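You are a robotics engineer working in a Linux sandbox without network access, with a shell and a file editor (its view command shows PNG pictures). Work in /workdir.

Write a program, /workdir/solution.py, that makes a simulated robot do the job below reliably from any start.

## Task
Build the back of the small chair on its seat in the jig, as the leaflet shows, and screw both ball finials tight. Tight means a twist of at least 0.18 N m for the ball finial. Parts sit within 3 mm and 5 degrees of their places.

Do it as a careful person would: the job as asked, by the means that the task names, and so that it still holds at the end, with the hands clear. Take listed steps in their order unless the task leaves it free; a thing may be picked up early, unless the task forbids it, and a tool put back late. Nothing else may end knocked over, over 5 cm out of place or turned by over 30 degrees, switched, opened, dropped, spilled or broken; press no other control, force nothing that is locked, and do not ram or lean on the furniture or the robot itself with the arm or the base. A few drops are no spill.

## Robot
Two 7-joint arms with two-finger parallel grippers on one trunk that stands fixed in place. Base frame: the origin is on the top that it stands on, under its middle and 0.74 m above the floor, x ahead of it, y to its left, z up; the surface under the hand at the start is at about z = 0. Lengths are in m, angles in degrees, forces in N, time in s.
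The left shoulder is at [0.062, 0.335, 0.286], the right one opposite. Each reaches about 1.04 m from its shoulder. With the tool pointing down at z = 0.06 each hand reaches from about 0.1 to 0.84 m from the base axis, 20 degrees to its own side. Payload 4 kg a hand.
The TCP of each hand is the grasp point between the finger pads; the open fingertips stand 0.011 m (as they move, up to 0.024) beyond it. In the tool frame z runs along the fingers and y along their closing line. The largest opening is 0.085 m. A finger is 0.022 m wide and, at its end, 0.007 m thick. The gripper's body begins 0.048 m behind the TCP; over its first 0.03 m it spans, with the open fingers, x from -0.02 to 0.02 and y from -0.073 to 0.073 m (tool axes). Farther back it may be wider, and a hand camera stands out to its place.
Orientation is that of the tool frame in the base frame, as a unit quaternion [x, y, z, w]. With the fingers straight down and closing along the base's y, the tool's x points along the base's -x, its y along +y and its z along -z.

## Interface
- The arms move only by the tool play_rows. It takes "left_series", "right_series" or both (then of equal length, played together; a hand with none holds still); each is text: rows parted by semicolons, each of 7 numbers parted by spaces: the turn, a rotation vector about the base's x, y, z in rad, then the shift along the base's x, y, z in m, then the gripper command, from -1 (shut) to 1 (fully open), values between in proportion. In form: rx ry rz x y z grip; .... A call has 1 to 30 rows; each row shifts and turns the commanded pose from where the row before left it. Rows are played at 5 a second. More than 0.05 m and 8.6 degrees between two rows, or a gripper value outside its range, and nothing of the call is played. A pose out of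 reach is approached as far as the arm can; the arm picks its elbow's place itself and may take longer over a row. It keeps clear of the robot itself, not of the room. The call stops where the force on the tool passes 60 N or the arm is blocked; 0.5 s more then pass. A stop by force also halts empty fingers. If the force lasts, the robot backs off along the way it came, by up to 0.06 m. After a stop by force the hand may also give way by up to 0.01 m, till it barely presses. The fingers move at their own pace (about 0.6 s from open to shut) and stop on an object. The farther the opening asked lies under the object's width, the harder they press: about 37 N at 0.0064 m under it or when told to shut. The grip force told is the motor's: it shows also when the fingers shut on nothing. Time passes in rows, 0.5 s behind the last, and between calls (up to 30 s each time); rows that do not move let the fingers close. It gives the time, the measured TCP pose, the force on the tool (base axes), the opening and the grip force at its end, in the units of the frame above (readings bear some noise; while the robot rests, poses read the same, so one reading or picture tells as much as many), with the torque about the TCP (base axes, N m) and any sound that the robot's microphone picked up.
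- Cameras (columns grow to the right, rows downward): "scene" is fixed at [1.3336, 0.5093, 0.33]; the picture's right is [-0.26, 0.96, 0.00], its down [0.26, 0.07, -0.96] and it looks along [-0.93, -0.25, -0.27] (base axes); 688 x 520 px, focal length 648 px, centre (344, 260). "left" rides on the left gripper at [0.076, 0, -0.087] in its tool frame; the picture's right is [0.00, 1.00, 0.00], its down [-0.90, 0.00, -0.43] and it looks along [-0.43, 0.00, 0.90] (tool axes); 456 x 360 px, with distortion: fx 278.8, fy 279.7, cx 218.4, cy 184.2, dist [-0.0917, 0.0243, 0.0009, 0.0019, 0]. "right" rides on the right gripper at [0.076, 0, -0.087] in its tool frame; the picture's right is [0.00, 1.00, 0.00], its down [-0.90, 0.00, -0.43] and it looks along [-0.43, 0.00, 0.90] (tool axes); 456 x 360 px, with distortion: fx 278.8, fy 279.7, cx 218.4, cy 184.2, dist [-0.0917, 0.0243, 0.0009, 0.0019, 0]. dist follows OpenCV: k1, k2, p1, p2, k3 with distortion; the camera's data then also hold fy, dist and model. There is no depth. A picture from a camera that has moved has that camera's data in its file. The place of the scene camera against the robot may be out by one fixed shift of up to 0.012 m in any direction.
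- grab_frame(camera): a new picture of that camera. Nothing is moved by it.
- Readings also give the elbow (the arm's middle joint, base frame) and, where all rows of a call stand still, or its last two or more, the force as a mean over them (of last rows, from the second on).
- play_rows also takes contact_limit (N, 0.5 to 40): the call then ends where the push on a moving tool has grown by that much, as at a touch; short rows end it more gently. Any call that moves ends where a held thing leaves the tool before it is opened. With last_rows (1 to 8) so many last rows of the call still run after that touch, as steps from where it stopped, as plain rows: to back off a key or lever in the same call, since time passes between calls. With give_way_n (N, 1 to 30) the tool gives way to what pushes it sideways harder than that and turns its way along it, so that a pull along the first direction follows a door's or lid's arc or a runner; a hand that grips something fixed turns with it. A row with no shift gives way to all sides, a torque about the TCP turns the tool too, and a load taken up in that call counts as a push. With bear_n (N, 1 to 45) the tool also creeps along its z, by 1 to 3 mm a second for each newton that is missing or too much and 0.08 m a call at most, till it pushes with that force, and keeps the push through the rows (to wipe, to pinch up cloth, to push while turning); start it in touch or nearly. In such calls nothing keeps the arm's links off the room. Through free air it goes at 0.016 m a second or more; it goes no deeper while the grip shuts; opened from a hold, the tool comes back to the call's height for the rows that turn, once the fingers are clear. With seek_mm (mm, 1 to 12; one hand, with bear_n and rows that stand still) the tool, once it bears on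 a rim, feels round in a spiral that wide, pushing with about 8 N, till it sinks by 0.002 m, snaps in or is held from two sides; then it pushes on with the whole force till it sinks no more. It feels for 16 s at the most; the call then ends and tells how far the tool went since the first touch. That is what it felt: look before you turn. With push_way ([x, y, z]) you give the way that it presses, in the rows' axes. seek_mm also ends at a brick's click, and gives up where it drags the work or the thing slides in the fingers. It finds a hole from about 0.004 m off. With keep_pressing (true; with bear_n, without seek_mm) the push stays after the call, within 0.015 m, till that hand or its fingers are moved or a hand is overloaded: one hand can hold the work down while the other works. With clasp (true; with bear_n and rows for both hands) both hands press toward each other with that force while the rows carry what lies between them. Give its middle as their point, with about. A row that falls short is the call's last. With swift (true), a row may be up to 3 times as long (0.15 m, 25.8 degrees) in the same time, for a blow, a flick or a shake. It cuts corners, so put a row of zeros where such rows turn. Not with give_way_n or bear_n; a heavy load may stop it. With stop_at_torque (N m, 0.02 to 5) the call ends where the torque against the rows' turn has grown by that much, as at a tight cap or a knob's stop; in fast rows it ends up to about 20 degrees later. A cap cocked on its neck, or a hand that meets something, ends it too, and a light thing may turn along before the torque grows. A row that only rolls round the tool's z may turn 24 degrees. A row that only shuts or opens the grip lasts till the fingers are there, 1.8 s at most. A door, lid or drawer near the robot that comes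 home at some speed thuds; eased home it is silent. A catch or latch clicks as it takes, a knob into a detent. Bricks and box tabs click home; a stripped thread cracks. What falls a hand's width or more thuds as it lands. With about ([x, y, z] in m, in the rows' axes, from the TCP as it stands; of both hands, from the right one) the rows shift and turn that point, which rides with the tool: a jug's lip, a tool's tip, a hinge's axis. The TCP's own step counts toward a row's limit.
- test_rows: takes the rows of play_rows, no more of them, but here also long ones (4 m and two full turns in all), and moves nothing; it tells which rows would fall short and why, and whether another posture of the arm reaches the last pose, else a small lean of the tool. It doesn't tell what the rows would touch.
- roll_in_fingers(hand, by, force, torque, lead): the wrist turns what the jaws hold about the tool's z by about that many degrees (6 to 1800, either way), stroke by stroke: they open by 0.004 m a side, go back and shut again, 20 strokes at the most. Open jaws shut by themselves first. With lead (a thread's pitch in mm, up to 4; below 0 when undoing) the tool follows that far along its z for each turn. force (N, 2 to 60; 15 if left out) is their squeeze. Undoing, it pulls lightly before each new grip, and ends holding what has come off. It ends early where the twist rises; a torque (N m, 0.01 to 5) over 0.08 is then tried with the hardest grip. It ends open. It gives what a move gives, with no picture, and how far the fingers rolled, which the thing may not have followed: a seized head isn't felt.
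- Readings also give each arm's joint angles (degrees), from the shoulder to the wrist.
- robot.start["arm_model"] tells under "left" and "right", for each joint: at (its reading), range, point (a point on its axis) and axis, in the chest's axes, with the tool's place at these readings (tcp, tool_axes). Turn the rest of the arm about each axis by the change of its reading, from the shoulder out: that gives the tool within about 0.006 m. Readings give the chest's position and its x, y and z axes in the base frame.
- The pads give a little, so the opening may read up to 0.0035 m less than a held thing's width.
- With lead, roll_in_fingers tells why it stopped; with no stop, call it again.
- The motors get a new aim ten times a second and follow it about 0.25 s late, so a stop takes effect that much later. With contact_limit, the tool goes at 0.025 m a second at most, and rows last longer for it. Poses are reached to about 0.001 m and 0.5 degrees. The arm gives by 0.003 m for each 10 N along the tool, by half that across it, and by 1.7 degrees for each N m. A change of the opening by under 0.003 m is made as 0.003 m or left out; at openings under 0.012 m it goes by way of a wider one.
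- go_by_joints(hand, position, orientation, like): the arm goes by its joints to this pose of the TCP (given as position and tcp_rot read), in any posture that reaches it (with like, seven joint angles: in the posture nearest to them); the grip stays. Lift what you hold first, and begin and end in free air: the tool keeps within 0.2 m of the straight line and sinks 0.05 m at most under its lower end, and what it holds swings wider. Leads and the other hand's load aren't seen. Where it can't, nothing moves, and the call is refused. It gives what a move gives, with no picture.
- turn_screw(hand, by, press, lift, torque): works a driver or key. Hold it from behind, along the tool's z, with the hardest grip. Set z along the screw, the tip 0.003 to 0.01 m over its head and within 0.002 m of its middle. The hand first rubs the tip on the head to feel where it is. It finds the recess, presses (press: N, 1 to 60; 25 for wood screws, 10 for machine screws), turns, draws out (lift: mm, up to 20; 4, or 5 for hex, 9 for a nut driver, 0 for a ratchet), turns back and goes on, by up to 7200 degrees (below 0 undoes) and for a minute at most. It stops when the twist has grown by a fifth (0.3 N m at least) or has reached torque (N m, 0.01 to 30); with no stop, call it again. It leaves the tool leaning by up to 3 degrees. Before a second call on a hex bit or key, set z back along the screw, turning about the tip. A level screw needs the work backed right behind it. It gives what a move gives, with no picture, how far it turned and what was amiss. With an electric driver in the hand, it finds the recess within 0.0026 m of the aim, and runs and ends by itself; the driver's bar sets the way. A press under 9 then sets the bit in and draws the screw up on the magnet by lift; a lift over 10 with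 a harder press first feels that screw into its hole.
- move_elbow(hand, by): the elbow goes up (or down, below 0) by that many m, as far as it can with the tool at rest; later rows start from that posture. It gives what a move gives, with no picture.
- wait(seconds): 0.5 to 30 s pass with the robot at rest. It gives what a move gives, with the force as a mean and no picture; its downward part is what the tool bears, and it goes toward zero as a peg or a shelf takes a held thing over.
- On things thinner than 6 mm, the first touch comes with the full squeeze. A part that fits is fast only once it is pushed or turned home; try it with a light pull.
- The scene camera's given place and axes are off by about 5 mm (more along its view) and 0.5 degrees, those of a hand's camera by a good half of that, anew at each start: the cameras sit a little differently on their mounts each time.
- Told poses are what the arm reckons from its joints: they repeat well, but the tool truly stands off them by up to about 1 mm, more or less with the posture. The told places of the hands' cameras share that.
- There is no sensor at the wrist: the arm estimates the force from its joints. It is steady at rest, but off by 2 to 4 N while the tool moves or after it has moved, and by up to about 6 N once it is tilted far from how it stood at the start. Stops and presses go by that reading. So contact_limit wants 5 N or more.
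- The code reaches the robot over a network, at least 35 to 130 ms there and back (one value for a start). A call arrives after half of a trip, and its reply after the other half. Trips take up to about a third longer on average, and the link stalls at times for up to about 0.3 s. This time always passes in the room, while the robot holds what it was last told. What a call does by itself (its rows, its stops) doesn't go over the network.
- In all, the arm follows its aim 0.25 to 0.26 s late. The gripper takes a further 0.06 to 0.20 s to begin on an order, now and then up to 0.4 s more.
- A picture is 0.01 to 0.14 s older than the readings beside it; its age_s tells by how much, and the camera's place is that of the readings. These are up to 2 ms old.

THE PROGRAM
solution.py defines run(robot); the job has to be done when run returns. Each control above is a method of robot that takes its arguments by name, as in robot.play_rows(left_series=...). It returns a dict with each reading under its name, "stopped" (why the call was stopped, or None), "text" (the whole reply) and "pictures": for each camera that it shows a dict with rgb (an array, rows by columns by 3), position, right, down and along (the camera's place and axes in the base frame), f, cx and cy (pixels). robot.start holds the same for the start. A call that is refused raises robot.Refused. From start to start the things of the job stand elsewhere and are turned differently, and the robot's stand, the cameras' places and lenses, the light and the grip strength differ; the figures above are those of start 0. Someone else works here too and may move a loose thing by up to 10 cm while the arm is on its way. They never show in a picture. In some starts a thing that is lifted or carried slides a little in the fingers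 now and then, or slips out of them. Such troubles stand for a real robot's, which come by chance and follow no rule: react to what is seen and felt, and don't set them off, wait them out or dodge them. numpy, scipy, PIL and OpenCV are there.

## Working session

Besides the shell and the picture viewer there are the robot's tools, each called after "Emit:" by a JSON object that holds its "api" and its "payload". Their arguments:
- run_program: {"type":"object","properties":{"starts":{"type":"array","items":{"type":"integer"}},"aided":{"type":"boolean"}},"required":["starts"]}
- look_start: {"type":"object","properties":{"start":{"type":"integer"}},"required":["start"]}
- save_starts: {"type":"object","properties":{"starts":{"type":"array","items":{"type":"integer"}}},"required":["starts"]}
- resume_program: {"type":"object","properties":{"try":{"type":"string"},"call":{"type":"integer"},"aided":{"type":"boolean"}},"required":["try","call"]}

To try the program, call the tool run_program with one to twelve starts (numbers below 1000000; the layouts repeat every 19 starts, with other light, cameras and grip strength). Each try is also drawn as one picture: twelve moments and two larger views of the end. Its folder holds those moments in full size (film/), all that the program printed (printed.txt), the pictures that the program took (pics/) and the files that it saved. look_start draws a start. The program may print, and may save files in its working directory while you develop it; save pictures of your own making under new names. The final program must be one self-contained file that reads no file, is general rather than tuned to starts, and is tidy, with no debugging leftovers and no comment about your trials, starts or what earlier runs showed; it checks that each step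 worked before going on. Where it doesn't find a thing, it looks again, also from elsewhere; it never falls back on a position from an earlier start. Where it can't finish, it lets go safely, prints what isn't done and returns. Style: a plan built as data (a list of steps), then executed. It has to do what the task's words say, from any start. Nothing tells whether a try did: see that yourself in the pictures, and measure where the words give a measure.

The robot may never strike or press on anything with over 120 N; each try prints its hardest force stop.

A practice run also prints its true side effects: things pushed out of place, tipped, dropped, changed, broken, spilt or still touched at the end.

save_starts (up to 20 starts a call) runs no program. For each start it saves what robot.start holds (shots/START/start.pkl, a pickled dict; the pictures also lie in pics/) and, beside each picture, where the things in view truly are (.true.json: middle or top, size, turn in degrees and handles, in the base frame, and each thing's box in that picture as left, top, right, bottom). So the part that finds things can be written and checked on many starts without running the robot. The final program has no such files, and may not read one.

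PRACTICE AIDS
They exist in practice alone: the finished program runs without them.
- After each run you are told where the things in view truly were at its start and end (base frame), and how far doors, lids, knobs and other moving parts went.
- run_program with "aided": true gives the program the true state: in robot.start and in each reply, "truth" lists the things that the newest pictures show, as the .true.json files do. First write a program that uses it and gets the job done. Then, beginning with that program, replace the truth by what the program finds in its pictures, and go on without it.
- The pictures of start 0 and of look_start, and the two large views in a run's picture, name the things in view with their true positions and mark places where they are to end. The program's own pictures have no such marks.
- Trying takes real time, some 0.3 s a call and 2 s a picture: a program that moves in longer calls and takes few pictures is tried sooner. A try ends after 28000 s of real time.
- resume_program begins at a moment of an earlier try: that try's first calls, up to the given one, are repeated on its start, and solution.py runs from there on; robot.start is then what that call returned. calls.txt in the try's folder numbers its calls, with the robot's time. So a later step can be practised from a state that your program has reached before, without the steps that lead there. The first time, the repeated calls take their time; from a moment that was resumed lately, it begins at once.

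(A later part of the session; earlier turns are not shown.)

View /tmp/m.png

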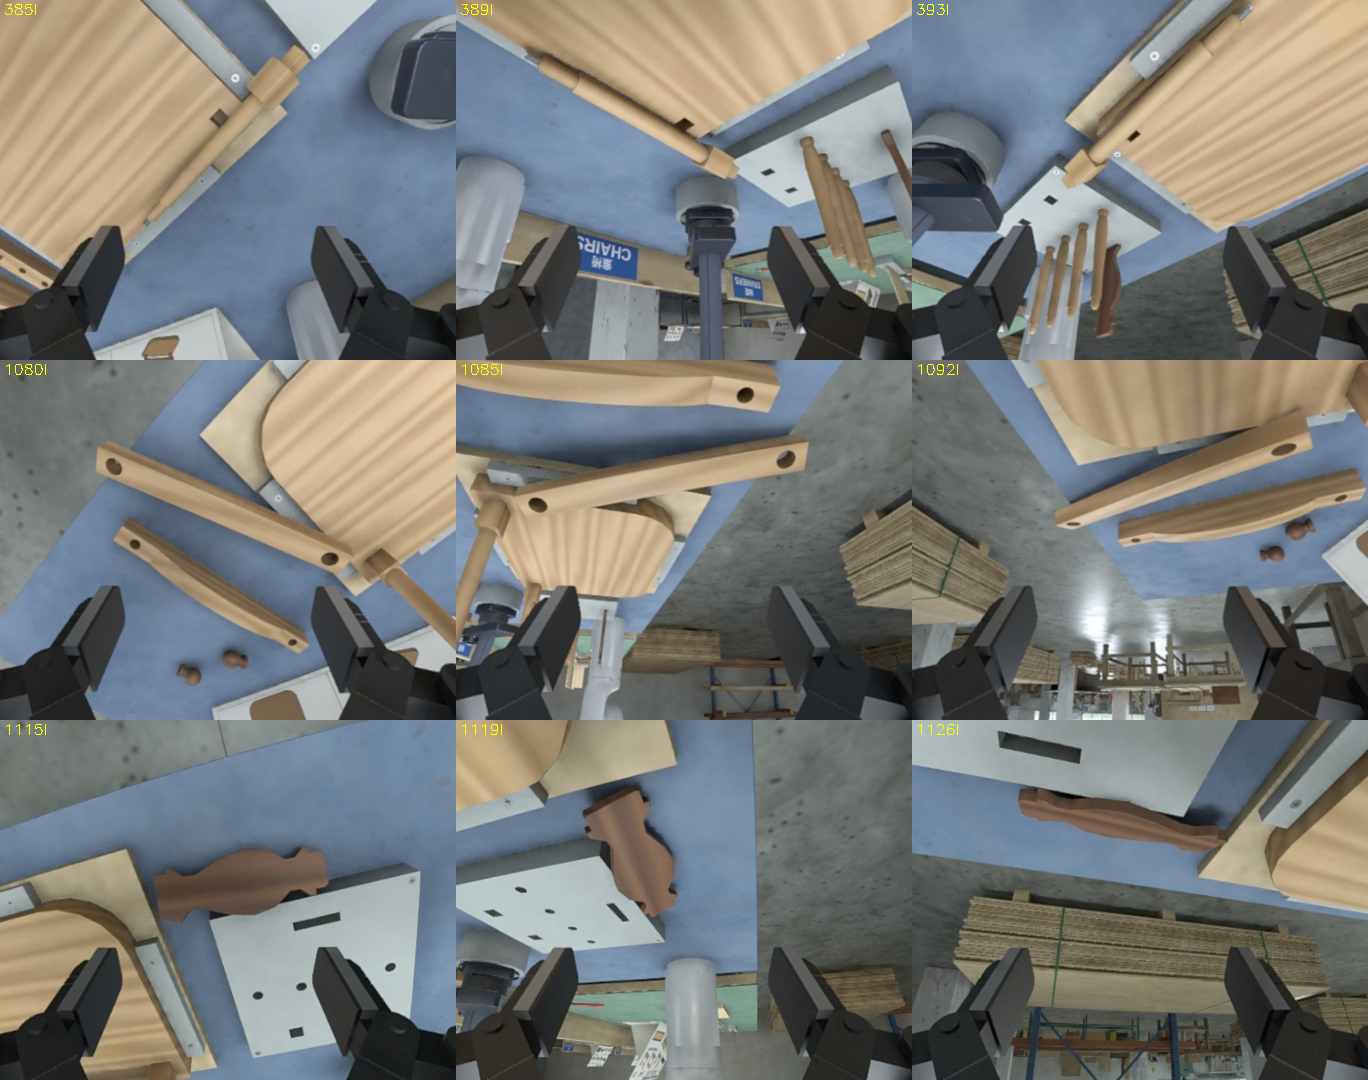

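```bash
cd /workdir; wc -l src/*.py; cat src/00_head.py src/10_solid.py src/20_kit.py
```

```text
  114 src/00_head.py
  113 src/10_solid.py
  131 src/20_kit.py
  194 src/30_sight.py
  292 src/40_hand.py
  180 src/50_find.py
  152 src/60_grasp.py
  648 src/70_cell.py
   45 src/80_plan.py
 1869 total
"""Build the back of the small chair on its seat and screw both ball finials tight.

The left hand does the work. The right hand watches what it holds from the side, and helps to
turn over a rail that has fallen. Only the shapes of the kit are known beforehand: every place is
found by fitting their outlines to the pictures. Lengths are in m, angles in degrees, poses are
4 x 4 matrices in the base frame.
"""
import itertools
import math
from collections import namedtuple
from contextlib import contextmanager, suppress
from functools import lru_cache

import cv2
import numpy as np
from scipy import ndimage
from scipy.spatial import ConvexHull
from scipy.spatial.transform import Rotation

MM = 0.001
X, Y, Z = np.eye(3)
RANDOM = np.random.default_rng(0)


class Setback(Exception):
    """Something did not go as meant; the step may be tried again."""


class Slip(Setback):
    """A part has left the fingers."""


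# ---------------------------------------------------------------------------------- poses

def shift(x=0.0, y=0.0, z=0.0):
    pose = np.eye(4)
    pose[:3, 3] = x, y, z
    return pose


def turn(axis, degrees=None):
    """A turn about an axis; without degrees, the axis is a rotation vector in rad."""
    vector = np.array(axis, float) * (1.0 if degrees is None else math.radians(degrees))
    pose = np.eye(4)
    pose[:3, :3] = cv2.Rodrigues(vector)[0]
    return pose


def frame(x, z, origin):
    """The pose with this z axis, and with its x axis as near to x as can be."""
    z = unit(z)
    y = unit(np.cross(z, x))
    pose = shift(*origin)
    pose[:3, :3] = np.column_stack([np.cross(y, z), y, z])
    return pose


def unit(vectors):
    vectors = np.asarray(vectors, float)
    return vectors / (np.linalg.norm(vectors, axis=-1, keepdims=True) + 1e-12)


def inverse(pose):
    back = np.eye(4)
    back[:3, :3] = pose[:3, :3].T
    back[:3, 3] = -pose[:3, :3].T @ pose[:3, 3]
    return back


def carry(pose, points):
    return np.asarray(points, float) @ pose[:3, :3].T + pose[:3, 3]


def turn_between(start, end):
    """The rotation vector (base axes, rad) that leads from one pose to another."""
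    return Rotation.from_matrix(end[:3, :3] @ start[:3, :3].T).as_rotvec()


def apart(first, second):
    """Distance and angle between two poses."""
    return (np.linalg.norm(first[:3, 3] - second[:3, 3]),
            math.degrees(np.linalg.norm(turn_between(first, second))))


def heading(degrees):
    return np.array([math.cos(math.radians(degrees)), math.sin(math.radians(degrees)), 0.0])


def azimuth(vector):
    return math.degrees(math.atan2(vector[1], vector[0]))


def raised(poses, height):
    poses = np.array(poses)
    poses[..., 2, 3] += height
    return poses


def between(start, end, step=0.04, angle=8.0, windings=0, least=1):
    """Poses on the straight way to end, with so many extra turns about their own z."""
    swing = unit(np.cross(start[:3, 2], end[:3, 2])) * math.acos(np.clip(start[:3, 2] @ end[:3, 2], -1, 1))
    left = inverse(turn(swing) @ start) @ end
    roll = math.atan2(left[1, 0], left[0, 0]) + windings * math.tau
    way = end[:3, 3] - start[:3, 3]
    count = max(least, math.ceil(np.linalg.norm(way) / step),
                math.ceil(math.degrees(math.hypot(roll, np.linalg.norm(swing))) / angle))
    poses = []
    for share in np.arange(1, count + 1) / count:
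        pose = turn(swing * share) @ start @ turn(roll * share * Z)
        pose[:3, 3] = start[:3, 3] + share * way
        poses.append(pose)
    return poses


# --------------------------------------------------------------------------------- shapes

class Solid:
    """A union of convex pieces, each given by its corners in mm, with the rims of its holes.

    Of a creased one, the edges between a lit and a shaded face are looked for, too.
    """

    def __init__(self, pieces, holes=(), spacing=5.0, creased=False):
        self.pieces = [np.asarray(piece, float) * MM for piece in pieces]
        self.spacing = spacing * MM
        planes, edges = [], []
        for corners in self.pieces:
            hull = ConvexHull(corners)
            planes.append(np.unique(hull.equations.round(6), axis=0))
            for face, (triangle, beside) in enumerate(zip(hull.simplices, hull.neighbors)):
                for corner, other in enumerate(beside):
                    normals = hull.equations[[face, other], :3]
                    if other > face and normals[0] @ normals[1] < 0.9999:
                        edges.append((*corners[np.delete(triangle, corner)], *normals))
        self.planes = np.vstack(planes)
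        self.first_plane = np.cumsum([0] + [len(group) for group in planes[:-1]])
        self.corners = np.vstack(self.pieces)
        self.low, self.high = self.corners.min(0), self.corners.max(0)
        self.middle = (self.low + self.high) / 2
        self.edges = self._sample(edges)
        self.rims = self._sample([(rim[i - 1] * MM, rim[i] * MM, facing, facing)
                                  for rim, facing in holes for i in range(len(rim))])
        points, _, first, second = self.edges.swapaxes(0, 1)
        buried = self.within(points + MM * first, 0.1 * MM) | self.within(points + MM * second, 0.1 * MM)
        self.creases = self.edges[creased & ~buried & ((first * second).sum(1) < 0.5)]
        points = np.vstack([self.corners, points])
        cells = np.round(points / (0.7 * self.spacing))
        self.skin = points[np.unique(cells, axis=0, return_index=True)[1]]

    def _sample(self, edges):
        """Rows of (point, direction, the normals of the two faces) along the edges."""
        rows = []
        for start, end, *normals in edges:
            count = max(1, round(np.linalg.norm(end - start) / self.spacing))
            rows += [(start + (end - start) * (i + 0.5) / count, unit(end - start), *normals)
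                     for i in range(count)]
        return np.array(rows, float).reshape(-1, 4, 3)

    def within(self, points, margin):
        """Which of these points lie within margin of the solid."""
        near = ((points > self.low - margin) & (points < self.high + margin)).all(1)
        heights = points[near] @ self.planes[:, :3].T + self.planes[:, 3]
        near[near] = (np.maximum.reduceat(heights, self.first_plane, axis=1) < margin).any(1)
        return near

    def depth(self, eye, rays):
        """How many of its own lengths each ray from the eye runs before it meets the solid."""
        depths = np.full(len(rays), np.inf)
        with np.errstate(divide="ignore", invalid="ignore"):
            slabs = np.sort([(self.low - eye) / rays, (self.high - eye) / rays], axis=0)
            near = slabs[0].max(1) <= slabs[1].min(1)
            slope = rays[near] @ self.planes[:, :3].T
            reach = -(self.planes[:, :3] @ eye + self.planes[:, 3]) / slope
        enter = np.maximum.reduceat(np.where(slope < 0, reach, -np.inf), self.first_plane, axis=1)
        leave = np.minimum.reduceat(np.where(slope >= 0, reach, np.inf), self.first_plane, axis=1)
        depths[near] = np.where((enter < leave) & (enter > 0), enter, np.inf).min(1)
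        return depths


def inside(things, points, margin):
    """Which points lie within margin of any of these things, each a solid with its pose."""
    return np.any([solid.within(carry(inverse(pose), points), margin) for solid, pose in things], axis=0)


class Room:
    """Things to keep clear of."""

    def __init__(self, things):
        self.things = [(solid, inverse(pose), carry(pose, solid.skin)) for solid, pose in things]
        self.lows = np.array([carry(pose, solid.corners).min(0) for solid, pose in things])
        self.highs = np.array([carry(pose, solid.corners).max(0) for solid, pose in things])

    def clear(self, solid, pose, margin):
        corners = carry(pose, solid.corners)
        close = (self.lows < corners.max(0) + margin) & (self.highs > corners.min(0) - margin)
        back = inverse(pose)
        return not any(other.within(carry(into_other @ pose, solid.skin), margin).any()
                       or solid.within(carry(back, skin), margin).any()
                       for other, into_other, skin in itertools.compress(self.things, close.all(1)))


def box(xs, ys, zs):
    return list(itertools.product(xs, ys, zs))


def ring(radius, z, x=0.0, sides=20):
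    angles = (np.arange(sides) + 0.5) * math.tau / sides
    radius *= 2 / (1 + math.cos(math.pi / sides))
    return np.column_stack([x + radius * np.cos(angles), radius * np.sin(angles), np.full(sides, z)])


def turned(*profile, sides=20):
    """A convex piece that is round about z, from (height, radius) pairs."""
    return np.vstack([ring(radius, z, sides=sides) for z, radius in profile])


def board(thickness, *profile):
    """A convex piece of a flat board in the x-z plane, from (height, half width) pairs."""
    return [corner for z, half in profile
            for corner in box((-half, half), (-thickness / 2, thickness / 2), (z,))]


def slot(x, y, length, width, z):
    return np.array([(x + i * length / 2, y + j * width / 2, z)
                     for i, j in ((-1, -1), (1, -1), (1, 1), (-1, 1))])


def hole(diameter, x, z, y=0.0):
    return ring(diameter / 2, z, x, sides=12) + (0, y, 0)


def place(x, y, z):
    return shift(x * MM, y * MM, z * MM)


def half_turns(count):
    return [turn(Z, 360 * i / count) for i in range(count)]


# A grip: a point on the part's middle line (mm), the closing line, the width there (mm), a cost.
Grip = namedtuple("Grip", "point across width cost")


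class Kind:
    """A kind of part. Its z points up in the chair, from its foot; symmetry counts its like turns."""

    def __init__(self, name, solid, symmetry, grips, dark=False):
        self.name, self.solid, self.dark, self.grips = name, solid, dark, [Grip(*grip) for grip in grips]
        self.alike = half_turns(symmetry)
        self.round = symmetry > 4
        self.size = solid.high - solid.low
        self.axis = np.eye(3)[np.argmax(self.size)]
        self.length, self.thickness = self.size.max(), np.sort(self.size)[:2].mean()
        self.ends = solid.middle + np.outer((-0.5, 0.5), self.size * self.axis)
        faces = ConvexHull(solid.corners - solid.middle).equations
        plumb = -faces[:, :3] * faces[:, 3:]
        self.beds = faces[(plumb @ faces[:, :3].T + faces[:, 3]).max(1) < 1e-5, :3]  # the sides it can lie on


POST = Kind("post", Solid([
    box((-7, 7), (-7, 7), (0, 18)),
    box((-12, 12), (-12, 12), (18, 52)),
    turned((52, 9), (193, 8)), turned((193, 6), (220, 6), (222, 4.5)),
    turned((222, 2.5), (233, 2.5), sides=8)], spacing=3), 4,
    [((0, 0, 38), X, 24, 0)] + [((0, 0, z), across, 17, 2) for z in (75, 110, 150) for across in (X, unit(X + Y))])

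SPINDLE = Kind("spindle", Solid([
    turned((0, 3.5), (2, 5), (12, 5)), turned((12, 7.5), (18, 7.5), (23, 6)),
    turned((23, 6), (29, 7), (47, 8.5), (100, 6)), turned((100, 6), (132, 6)),
    turned((132, 4.5), (139, 4.5), (143, 2.5))], spacing=2.5), 24,
    [((0, 0, 116), X, 12, 0), ((0, 0, 85), X, 14, 1.5), ((0, 0, 47), X, 17, 2), ((0, 0, 15), X, 15, 3)])

SPLAT = Kind("splat", Solid([
    board(8, (0, 18.5), (2, 20), (12, 20)), board(8, (12, 24), (16, 24), (25, 15.5)),
    board(8, (25, 15.5), (35, 14)), board(8, (35, 14), (60, 24.5), (78, 28), (97, 24), (110, 13)),
    board(8, (110, 13), (119, 13)), board(8, (119, 13), (127.5, 20), (131, 20)),
    board(8, (131, 15), (139, 15), (143, 12))], spacing=3), 2,
    [((0, 0, 111), Y, 8, 0), ((0, 0, 78), Y, 8, 1), ((0, 0, 78), X, 56, 1),
     ((0, 0, 129), X, 40, 2), ((0, 0, 14), X, 48, 3)], dark=True)

RAIL = Kind("lower rail", Solid(
    [box((-145, 145), (-15, 15), (0, 20))],
    [(hole(18.8, x, z), facing) for x in (-125, 125) for z, facing in ((20, Z), (0, -Z))]
    + [(hole(10.6, x, 20), Z) for x in (-88, -52, 52, 88)] + [(slot(0, 0, 40.8, 8.8, 20), Z)],
    spacing=4, creased=True), 2,
    [((x, 0, 10), across, width, abs(x) / 30) for x in (0, -35, 35, -70, 70)
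     for across, width in ((Y, 30), (Z, 20))])

CREST = Kind("crest rail", Solid(
    [box((-148, 148), (-11, 11), (0, 30)),
     [(x, y, 46 - 16 * (x / 98) ** 2) for x in range(-98, 99, 14) for y in (-11, 11)]],
    [(hole(12.8, x, z), facing) for x in (-125, 125) for z, facing in ((30, Z), (0, -Z))],
    spacing=4, creased=True), 2,
    [((x, 0, 24), Y, 22, abs(x) / 30) for x in (0, -35, 35, -70, 70)] + [((0, 0, 23), Z, 46, 0)])

FINIAL = Kind("finial", Solid([
    turned((0, 10), (5, 10), (8, 7.3)), turned((8, 7.3), (14, 7.3)),
    turned(*[(24 - 13.6 * math.cos(a), 13.6 * math.sin(a)) for a in np.linspace(0.55, 2.95, 9)])],
    spacing=2), 24,
    [((0, 0, 24), X, 27, 0), ((0, 0, 19), Z, 37.5, 6)], dark=True)

# The jig with the seat in it. Its x runs along the chair's back, its y from the front to the back.
SEAT_TOP = 37
SEAT = [(side * x, y, z) for side in (-1, 1) for z in (12, SEAT_TOP) for x, y in
        [(146, 120), (150, 116)]
        + [(90 + 60 * math.cos(a), -60 - 60 * math.sin(a)) for a in np.linspace(0, math.pi / 2, 7)]]
SEAT_FACE = Solid([[(x, y, SEAT_TOP + (z - SEAT_TOP) / 100) for x, y, z in SEAT]], spacing=1000)
MORTISES = [(slot(x, 95, 14.6, 14.6, SEAT_TOP), Z) for x in (-125, 125)]
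JIG = Solid([box((-175, 175), (-145, 145), (0, 12)), SEAT]
            + [box((side * 150.5, side * 170.5), (-60, 100), (12, 24)) for side in (-1, 1)]
            + [box((-80, 80), (side * 120.5, side * 140.5), (12, 24)) for side in (-1, 1)],
            MORTISES, spacing=6)

LIGHT, DARK = [JIG, *(kind.solid for kind in (POST, SPINDLE, RAIL, CREST))], [SPLAT.solid, FINIAL.solid]

RACK = Solid([box((-90, 90), (-95, 95), (0, 24))], spacing=4)
RACK_HOLES = ([(POST, place(x, 65, 6)) for x in (-35, 35)]
              + [(SPINDLE, place(x, 0, 12)) for x in (-66, -22, 22, 66)] + [(SPLAT, place(0, -70, 12))])

LEAFLET = Solid([box((-210, 210), (-96, -93), (0,)) + box((-210, 210), (44, 47), (265,)),
                 box((-210, 210), (-93, 96), (0, 2)),
                 box((-150, 150), (-90, 90), (2,)) + box((-150, 150), (10,), (200,))], spacing=8)
TABLE = Solid([box((-2000, 2000), (-2000, 2000), (-50, 0))], spacing=4000)
COLUMN = Solid([turned((0, 48), (350, 48), sides=10)], spacing=15)  # the foot of an arm
MAST, ROUND_MAST = (Solid([turned((0, radius), (900, radius), sides=10) + (-30, -15, 0)], spacing=15)
                    for radius in (35, 50))
UNKNOWN = Solid([box((-2000, 2000), (-2000, 2000), (0, 270))], spacing=4000)  # before the first look


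# Points on the edges of the open pads in the tool frame, and the ways from their dark to their bright sides.
PAD_EDGES = np.hstack([np.array([np.linspace(start, end, 14)[1:-1] * MM, [way] * 12]) * (1, side, 1)
                       for side in (-1, 1) for start, end, way in (
                           ((10.7, 43.9, 11), (10.7, 43.9, -25.9), Y), ((10.7, 43.9, -25.9), (10.7, 48.9, -25.9), Z),
                           ((10.7, 42.6, 11), (-10.7, 42.6, 11), Z), ((-10.7, 42.6, 11), (-10.7, 42.6, -18), -X))])


def fingertip(width):
    """How far the fingertips stand beyond the TCP at this opening, both in mm."""
    return 24 - 13 * (max(width - 20, 0) / 65) ** 2


@lru_cache(maxsize=None)
def gripper(width):
    """A hand up to its wrist in the tool frame, at this opening in mm."""
    half, tip = width / 2, fingertip(width)
    finger = [box((-11, 11), (half, half + 7), (tip - 37, tip)),
              box((-13.5, 13.5), (half + 4, half + 12), (tip - 37, tip - 6))
              + box((-13.5, 13.5), (half + 22,), (tip - 32,)),
              box((-20, 20), (half + 4, half + 30), (tip - 39,))
              + box((-20, 20), (8,), (-55,)) + box((-20, 20), (8, 62 + width / 8), (-70, -92))]
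    pieces = [np.multiply(piece, (1, side, 1)) for piece in finger for side in (-1, 1)]
    return Solid(pieces + [box((-20, 20), (-30, 30), (-48,)) + box((-36, 36), (-38, 38), (-95,)),
                           box((-54, 0), (-19, 19), (-120, -80)),
                           box((30, 98), (-23, 23), (-118, -78)),
                           box((0, 84), (-46, 46), (-170, -133)),
                           turned((-355, 48), (-135, 48), (-100, 40), sides=10)], spacing=7)
```

```bash
cd /workdir; cat src/60_grasp.py
```

```text
# --------------------------------------------------------------------------------- grasps

HOVER = 0.045  # how far over its grasp a hand stops for a last look

# Where on the pads a part is taken (in mm aside of their middle and behind their tips), and the cost of that.
PAD_SPOTS = [(0, 12, 0), (0, 7, 0.4), (-4, 8, 0.5), (4, 8, 0.5), (0, 4, 1), (-7, 4, 1.5), (7, 4, 1.5),
             (0, 2.5, 1.5), (-9.3, 1.9, 2.5), (9.3, 1.9, 2.5)]

Grasp = namedtuple("Grasp", "pose width cost")  # the tool's pose in the part's frame
Hold = namedtuple("Hold", "cost grasp pose opening lead")  # a grasp as it is used on a part at this pose


@lru_cache(maxsize=None)
def grasps(kind):
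    found = []
    for grip, side, tilt in itertools.product(kind.grips, (1, -1), range(0, 360, 15)):
        along = carry(turn(grip.across, tilt), X if grip.across[2] else Z)
        pose = frame(np.cross(side * grip.across, along), along, np.multiply(grip.point, MM))
        found += [Grasp(pose @ place(-x, 0, bite - fingertip(grip.width)), round(grip.width), grip.cost + cost)
                  for x, bite, cost in PAD_SPOTS]
    return found


@lru_cache(maxsize=None)
def closes(kind, index):
    """Whether the pads alone touch the part in this grasp."""
    grasp = grasps(kind)[index]
    return Room([(kind.solid, shift())]).clear(gripper(grasp.width + 3), grasp.pose, 0)


def free_above(room, tool, width, opening):
    """Whether a hand with this opening stays clear on its way down to a grasp of this width."""
    shut = tool @ place(0, 0, fingertip(width) - fingertip(opening))
    return all(room.clear(gripper(opening), pose, 1.4 * MM) for pose in
               [shut] + [raised(tool, height) for height in (0.012, 0.025, 0.05, 0.08, 0.12, 0.16, 0.2)])


class Stand:
    """The ways in which a hand, coming straight down, can hold a part at this pose.

    lead tells how far the part has to be lifted from there to be out of its hole, or off its posts.
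    Poses of the tool near the shunned ones cost more.
    """

    def __init__(self, hand, kind, pose, things, shunned):
        self.others, self.room = Room(things), Room([*things, (kind.solid, pose)])
        lead = next((mm for mm in range(250) if self.others.clear(kind.solid, raised(pose, mm * MM), -0.3 * MM)), 0)
        self.kind, self.lead = kind, lead * MM * (lead > 2)
        self.poses = pose @ np.array(kind.alike)
        self.tools = self.poses[:, None] @ np.array([grasp.pose for grasp in grasps(kind)])
        tilt = np.degrees(np.arccos(np.clip(-self.tools[..., 2, 2], -1, 1)))
        lean = np.degrees(np.arcsin(np.clip(np.abs(self.tools[..., 2, 1]), 0, 1)))
        fair = (tilt < 62) & (lean < 25)
        ease = np.minimum(*(hand.ease(raised(self.tools[fair], height)) for height in (0, self.lead + HOVER)))
        self.costs = np.full(tilt.shape, np.inf)
        self.costs[fair] = np.where(ease > 0, np.clip(1 - ease / 25, 0, 1), np.inf)
        self.costs += (tilt / 30) ** 2 + (lean / 8) ** 2 + [grasp.cost / 2 for grasp in grasps(kind)]
        if kind is POST and self.lead:  # only its square block keeps it from rolling out of line with its hole
            self.costs[:, [grasp.width < 20 for grasp in grasps(kind)]] = np.inf
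        for tool in shunned:
            self.costs += 5 * ((np.linalg.norm(self.tools[..., :3, 3] - tool[:3, 3], axis=-1) < 0.02)
                               & ((self.tools[..., :3, :3] * tool[:3, :3]).sum((-1, -2)) > 2.8))
        self.holds = {}

    def use(self, which, index):
        """The hold that a grasp gives on the part in one of its like turns, or None."""
        if (which, index) not in self.holds:
            grasp, tool, hold = grasps(self.kind)[index], self.tools[which, index], None
            wide, narrow = min(grasp.width + 22, OPEN), grasp.width + 9
            if (closes(self.kind, index) and free_above(self.room, tool, grasp.width, narrow)
                    and free_above(self.others, tool, grasp.width, max(grasp.width - 8, 0))):
                roomy = free_above(self.room, tool, grasp.width, wide)
                ample = roomy and self.room.clear(gripper(wide), raised(tool, 6 * MM), 6 * MM)
                hold = Hold(self.costs[which, index] + 2 - roomy - ample, grasp, self.poses[which],
                            wide if roomy else narrow, self.lead)
            self.holds[which, index] = hold
        return self.holds[which, index]

    def hold(self, index, before=None):
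        """The best use of a grasp here, or None. Turning the part from its pose before costs a little."""
        turning = np.zeros(len(self.poses))
        if before is not None:
            turning = (3 - (self.poses[:, :3, :3] * before[:3, :3]).sum((1, 2))) / 3
        bounds, best = self.costs[:, index] + turning, None
        for which in np.argsort(bounds):
            if bounds[which] >= (best.cost if best else np.inf):
                break
            hold = self.use(which, index)
            if hold and (not best or hold.cost + turning[which] < best.cost):
                best = hold._replace(cost=hold.cost + turning[which])
        return best

    def ranked(self):
        """The holds that can be had here, the likeliest first."""
        bounds = self.costs.min(0)
        return filter(None, map(self.hold, np.argsort(bounds)[:np.isfinite(bounds).sum()]))

    def varied(self):
        """The likeliest hold for each place along a rail and each turn of the tool."""
        holds = {}
        for hold in itertools.islice(self.ranked(), 250):
            holds.setdefault((round(hold.grasp.pose[0, 3] / 0.035), *hold.grasp.pose[:3, 1:3].round().flat), hold)
        return [*holds.values()]


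Route = namedtuple("Route", "cost take give")
NO_ROUTE = Route(np.inf, None, None)


def route(start, goal, limit=np.inf):
    """The best grasp that serves at both stands, if it costs less than limit."""
    bounds, best = start.costs.min(0) + goal.costs.min(0), NO_ROUTE
    for index in np.argsort(bounds):
        if bounds[index] >= min(best.cost, limit):
            break
        take = start.hold(index)
        give = take and goal.hold(index, take.pose)
        if give and take.cost + give.cost < min(best.cost, limit):
            best = Route(take.cost + give.cost, take, give)
    return best


def lowest(solid, pose):
    """The middle of the lowest face, edge or corner of a solid."""
    corners = carry(pose, solid.corners)
    return corners[corners[:, 2] < corners[:, 2].min() + 0.5 * MM].mean(0)


def openness(kind, pose, skins):
    """The room round a part's freest grip: to these points where they stand high over it, and where they are low."""
    ways = skins - carry(pose, [grip.point for grip in kind.grips] * np.array(MM))[:, None]
    gaps = np.linalg.norm(ways[..., :2], axis=-1)
    return sum(gaps.min(1, where=ways[..., 2] > height, initial=enough)
               for height, enough in ((0.03, 0.09), (-3 * MM, 0.035))).max()


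def laid_flat(kind, pose):
    """The turn in which a part lies on the long side that is lowest now."""
    sides = [sign * axis for axis in np.eye(3) for sign in (1, -1) if not axis @ kind.axis]
    up = max(sides, key=lambda side: pose[2, :3] @ side)
    return inverse(frame(kind.axis, up, (0, 0, 0)))


def meetings(giver, taker, first, second, spots):
    """Poses of a part at which both hands hold it in these grasps from above, the easiest first."""
    slant = inverse(frame(X + Y, -(first.pose[:3, 2] + second.pose[:3, 2]), (0, 0, 0)))
    poses = np.array([shift(*spot) @ yaw @ slant for spot in spots for yaw in half_turns(24)])
    ease = np.min([hand.ease(poses @ grasp.pose @ shift(z=-back)) for back in (0, 0.07)
                   for hand, grasp in ((giver, first), (taker, second))], axis=0)
    return poses[np.argsort(-ease)[:np.count_nonzero(ease > 5)]]
```

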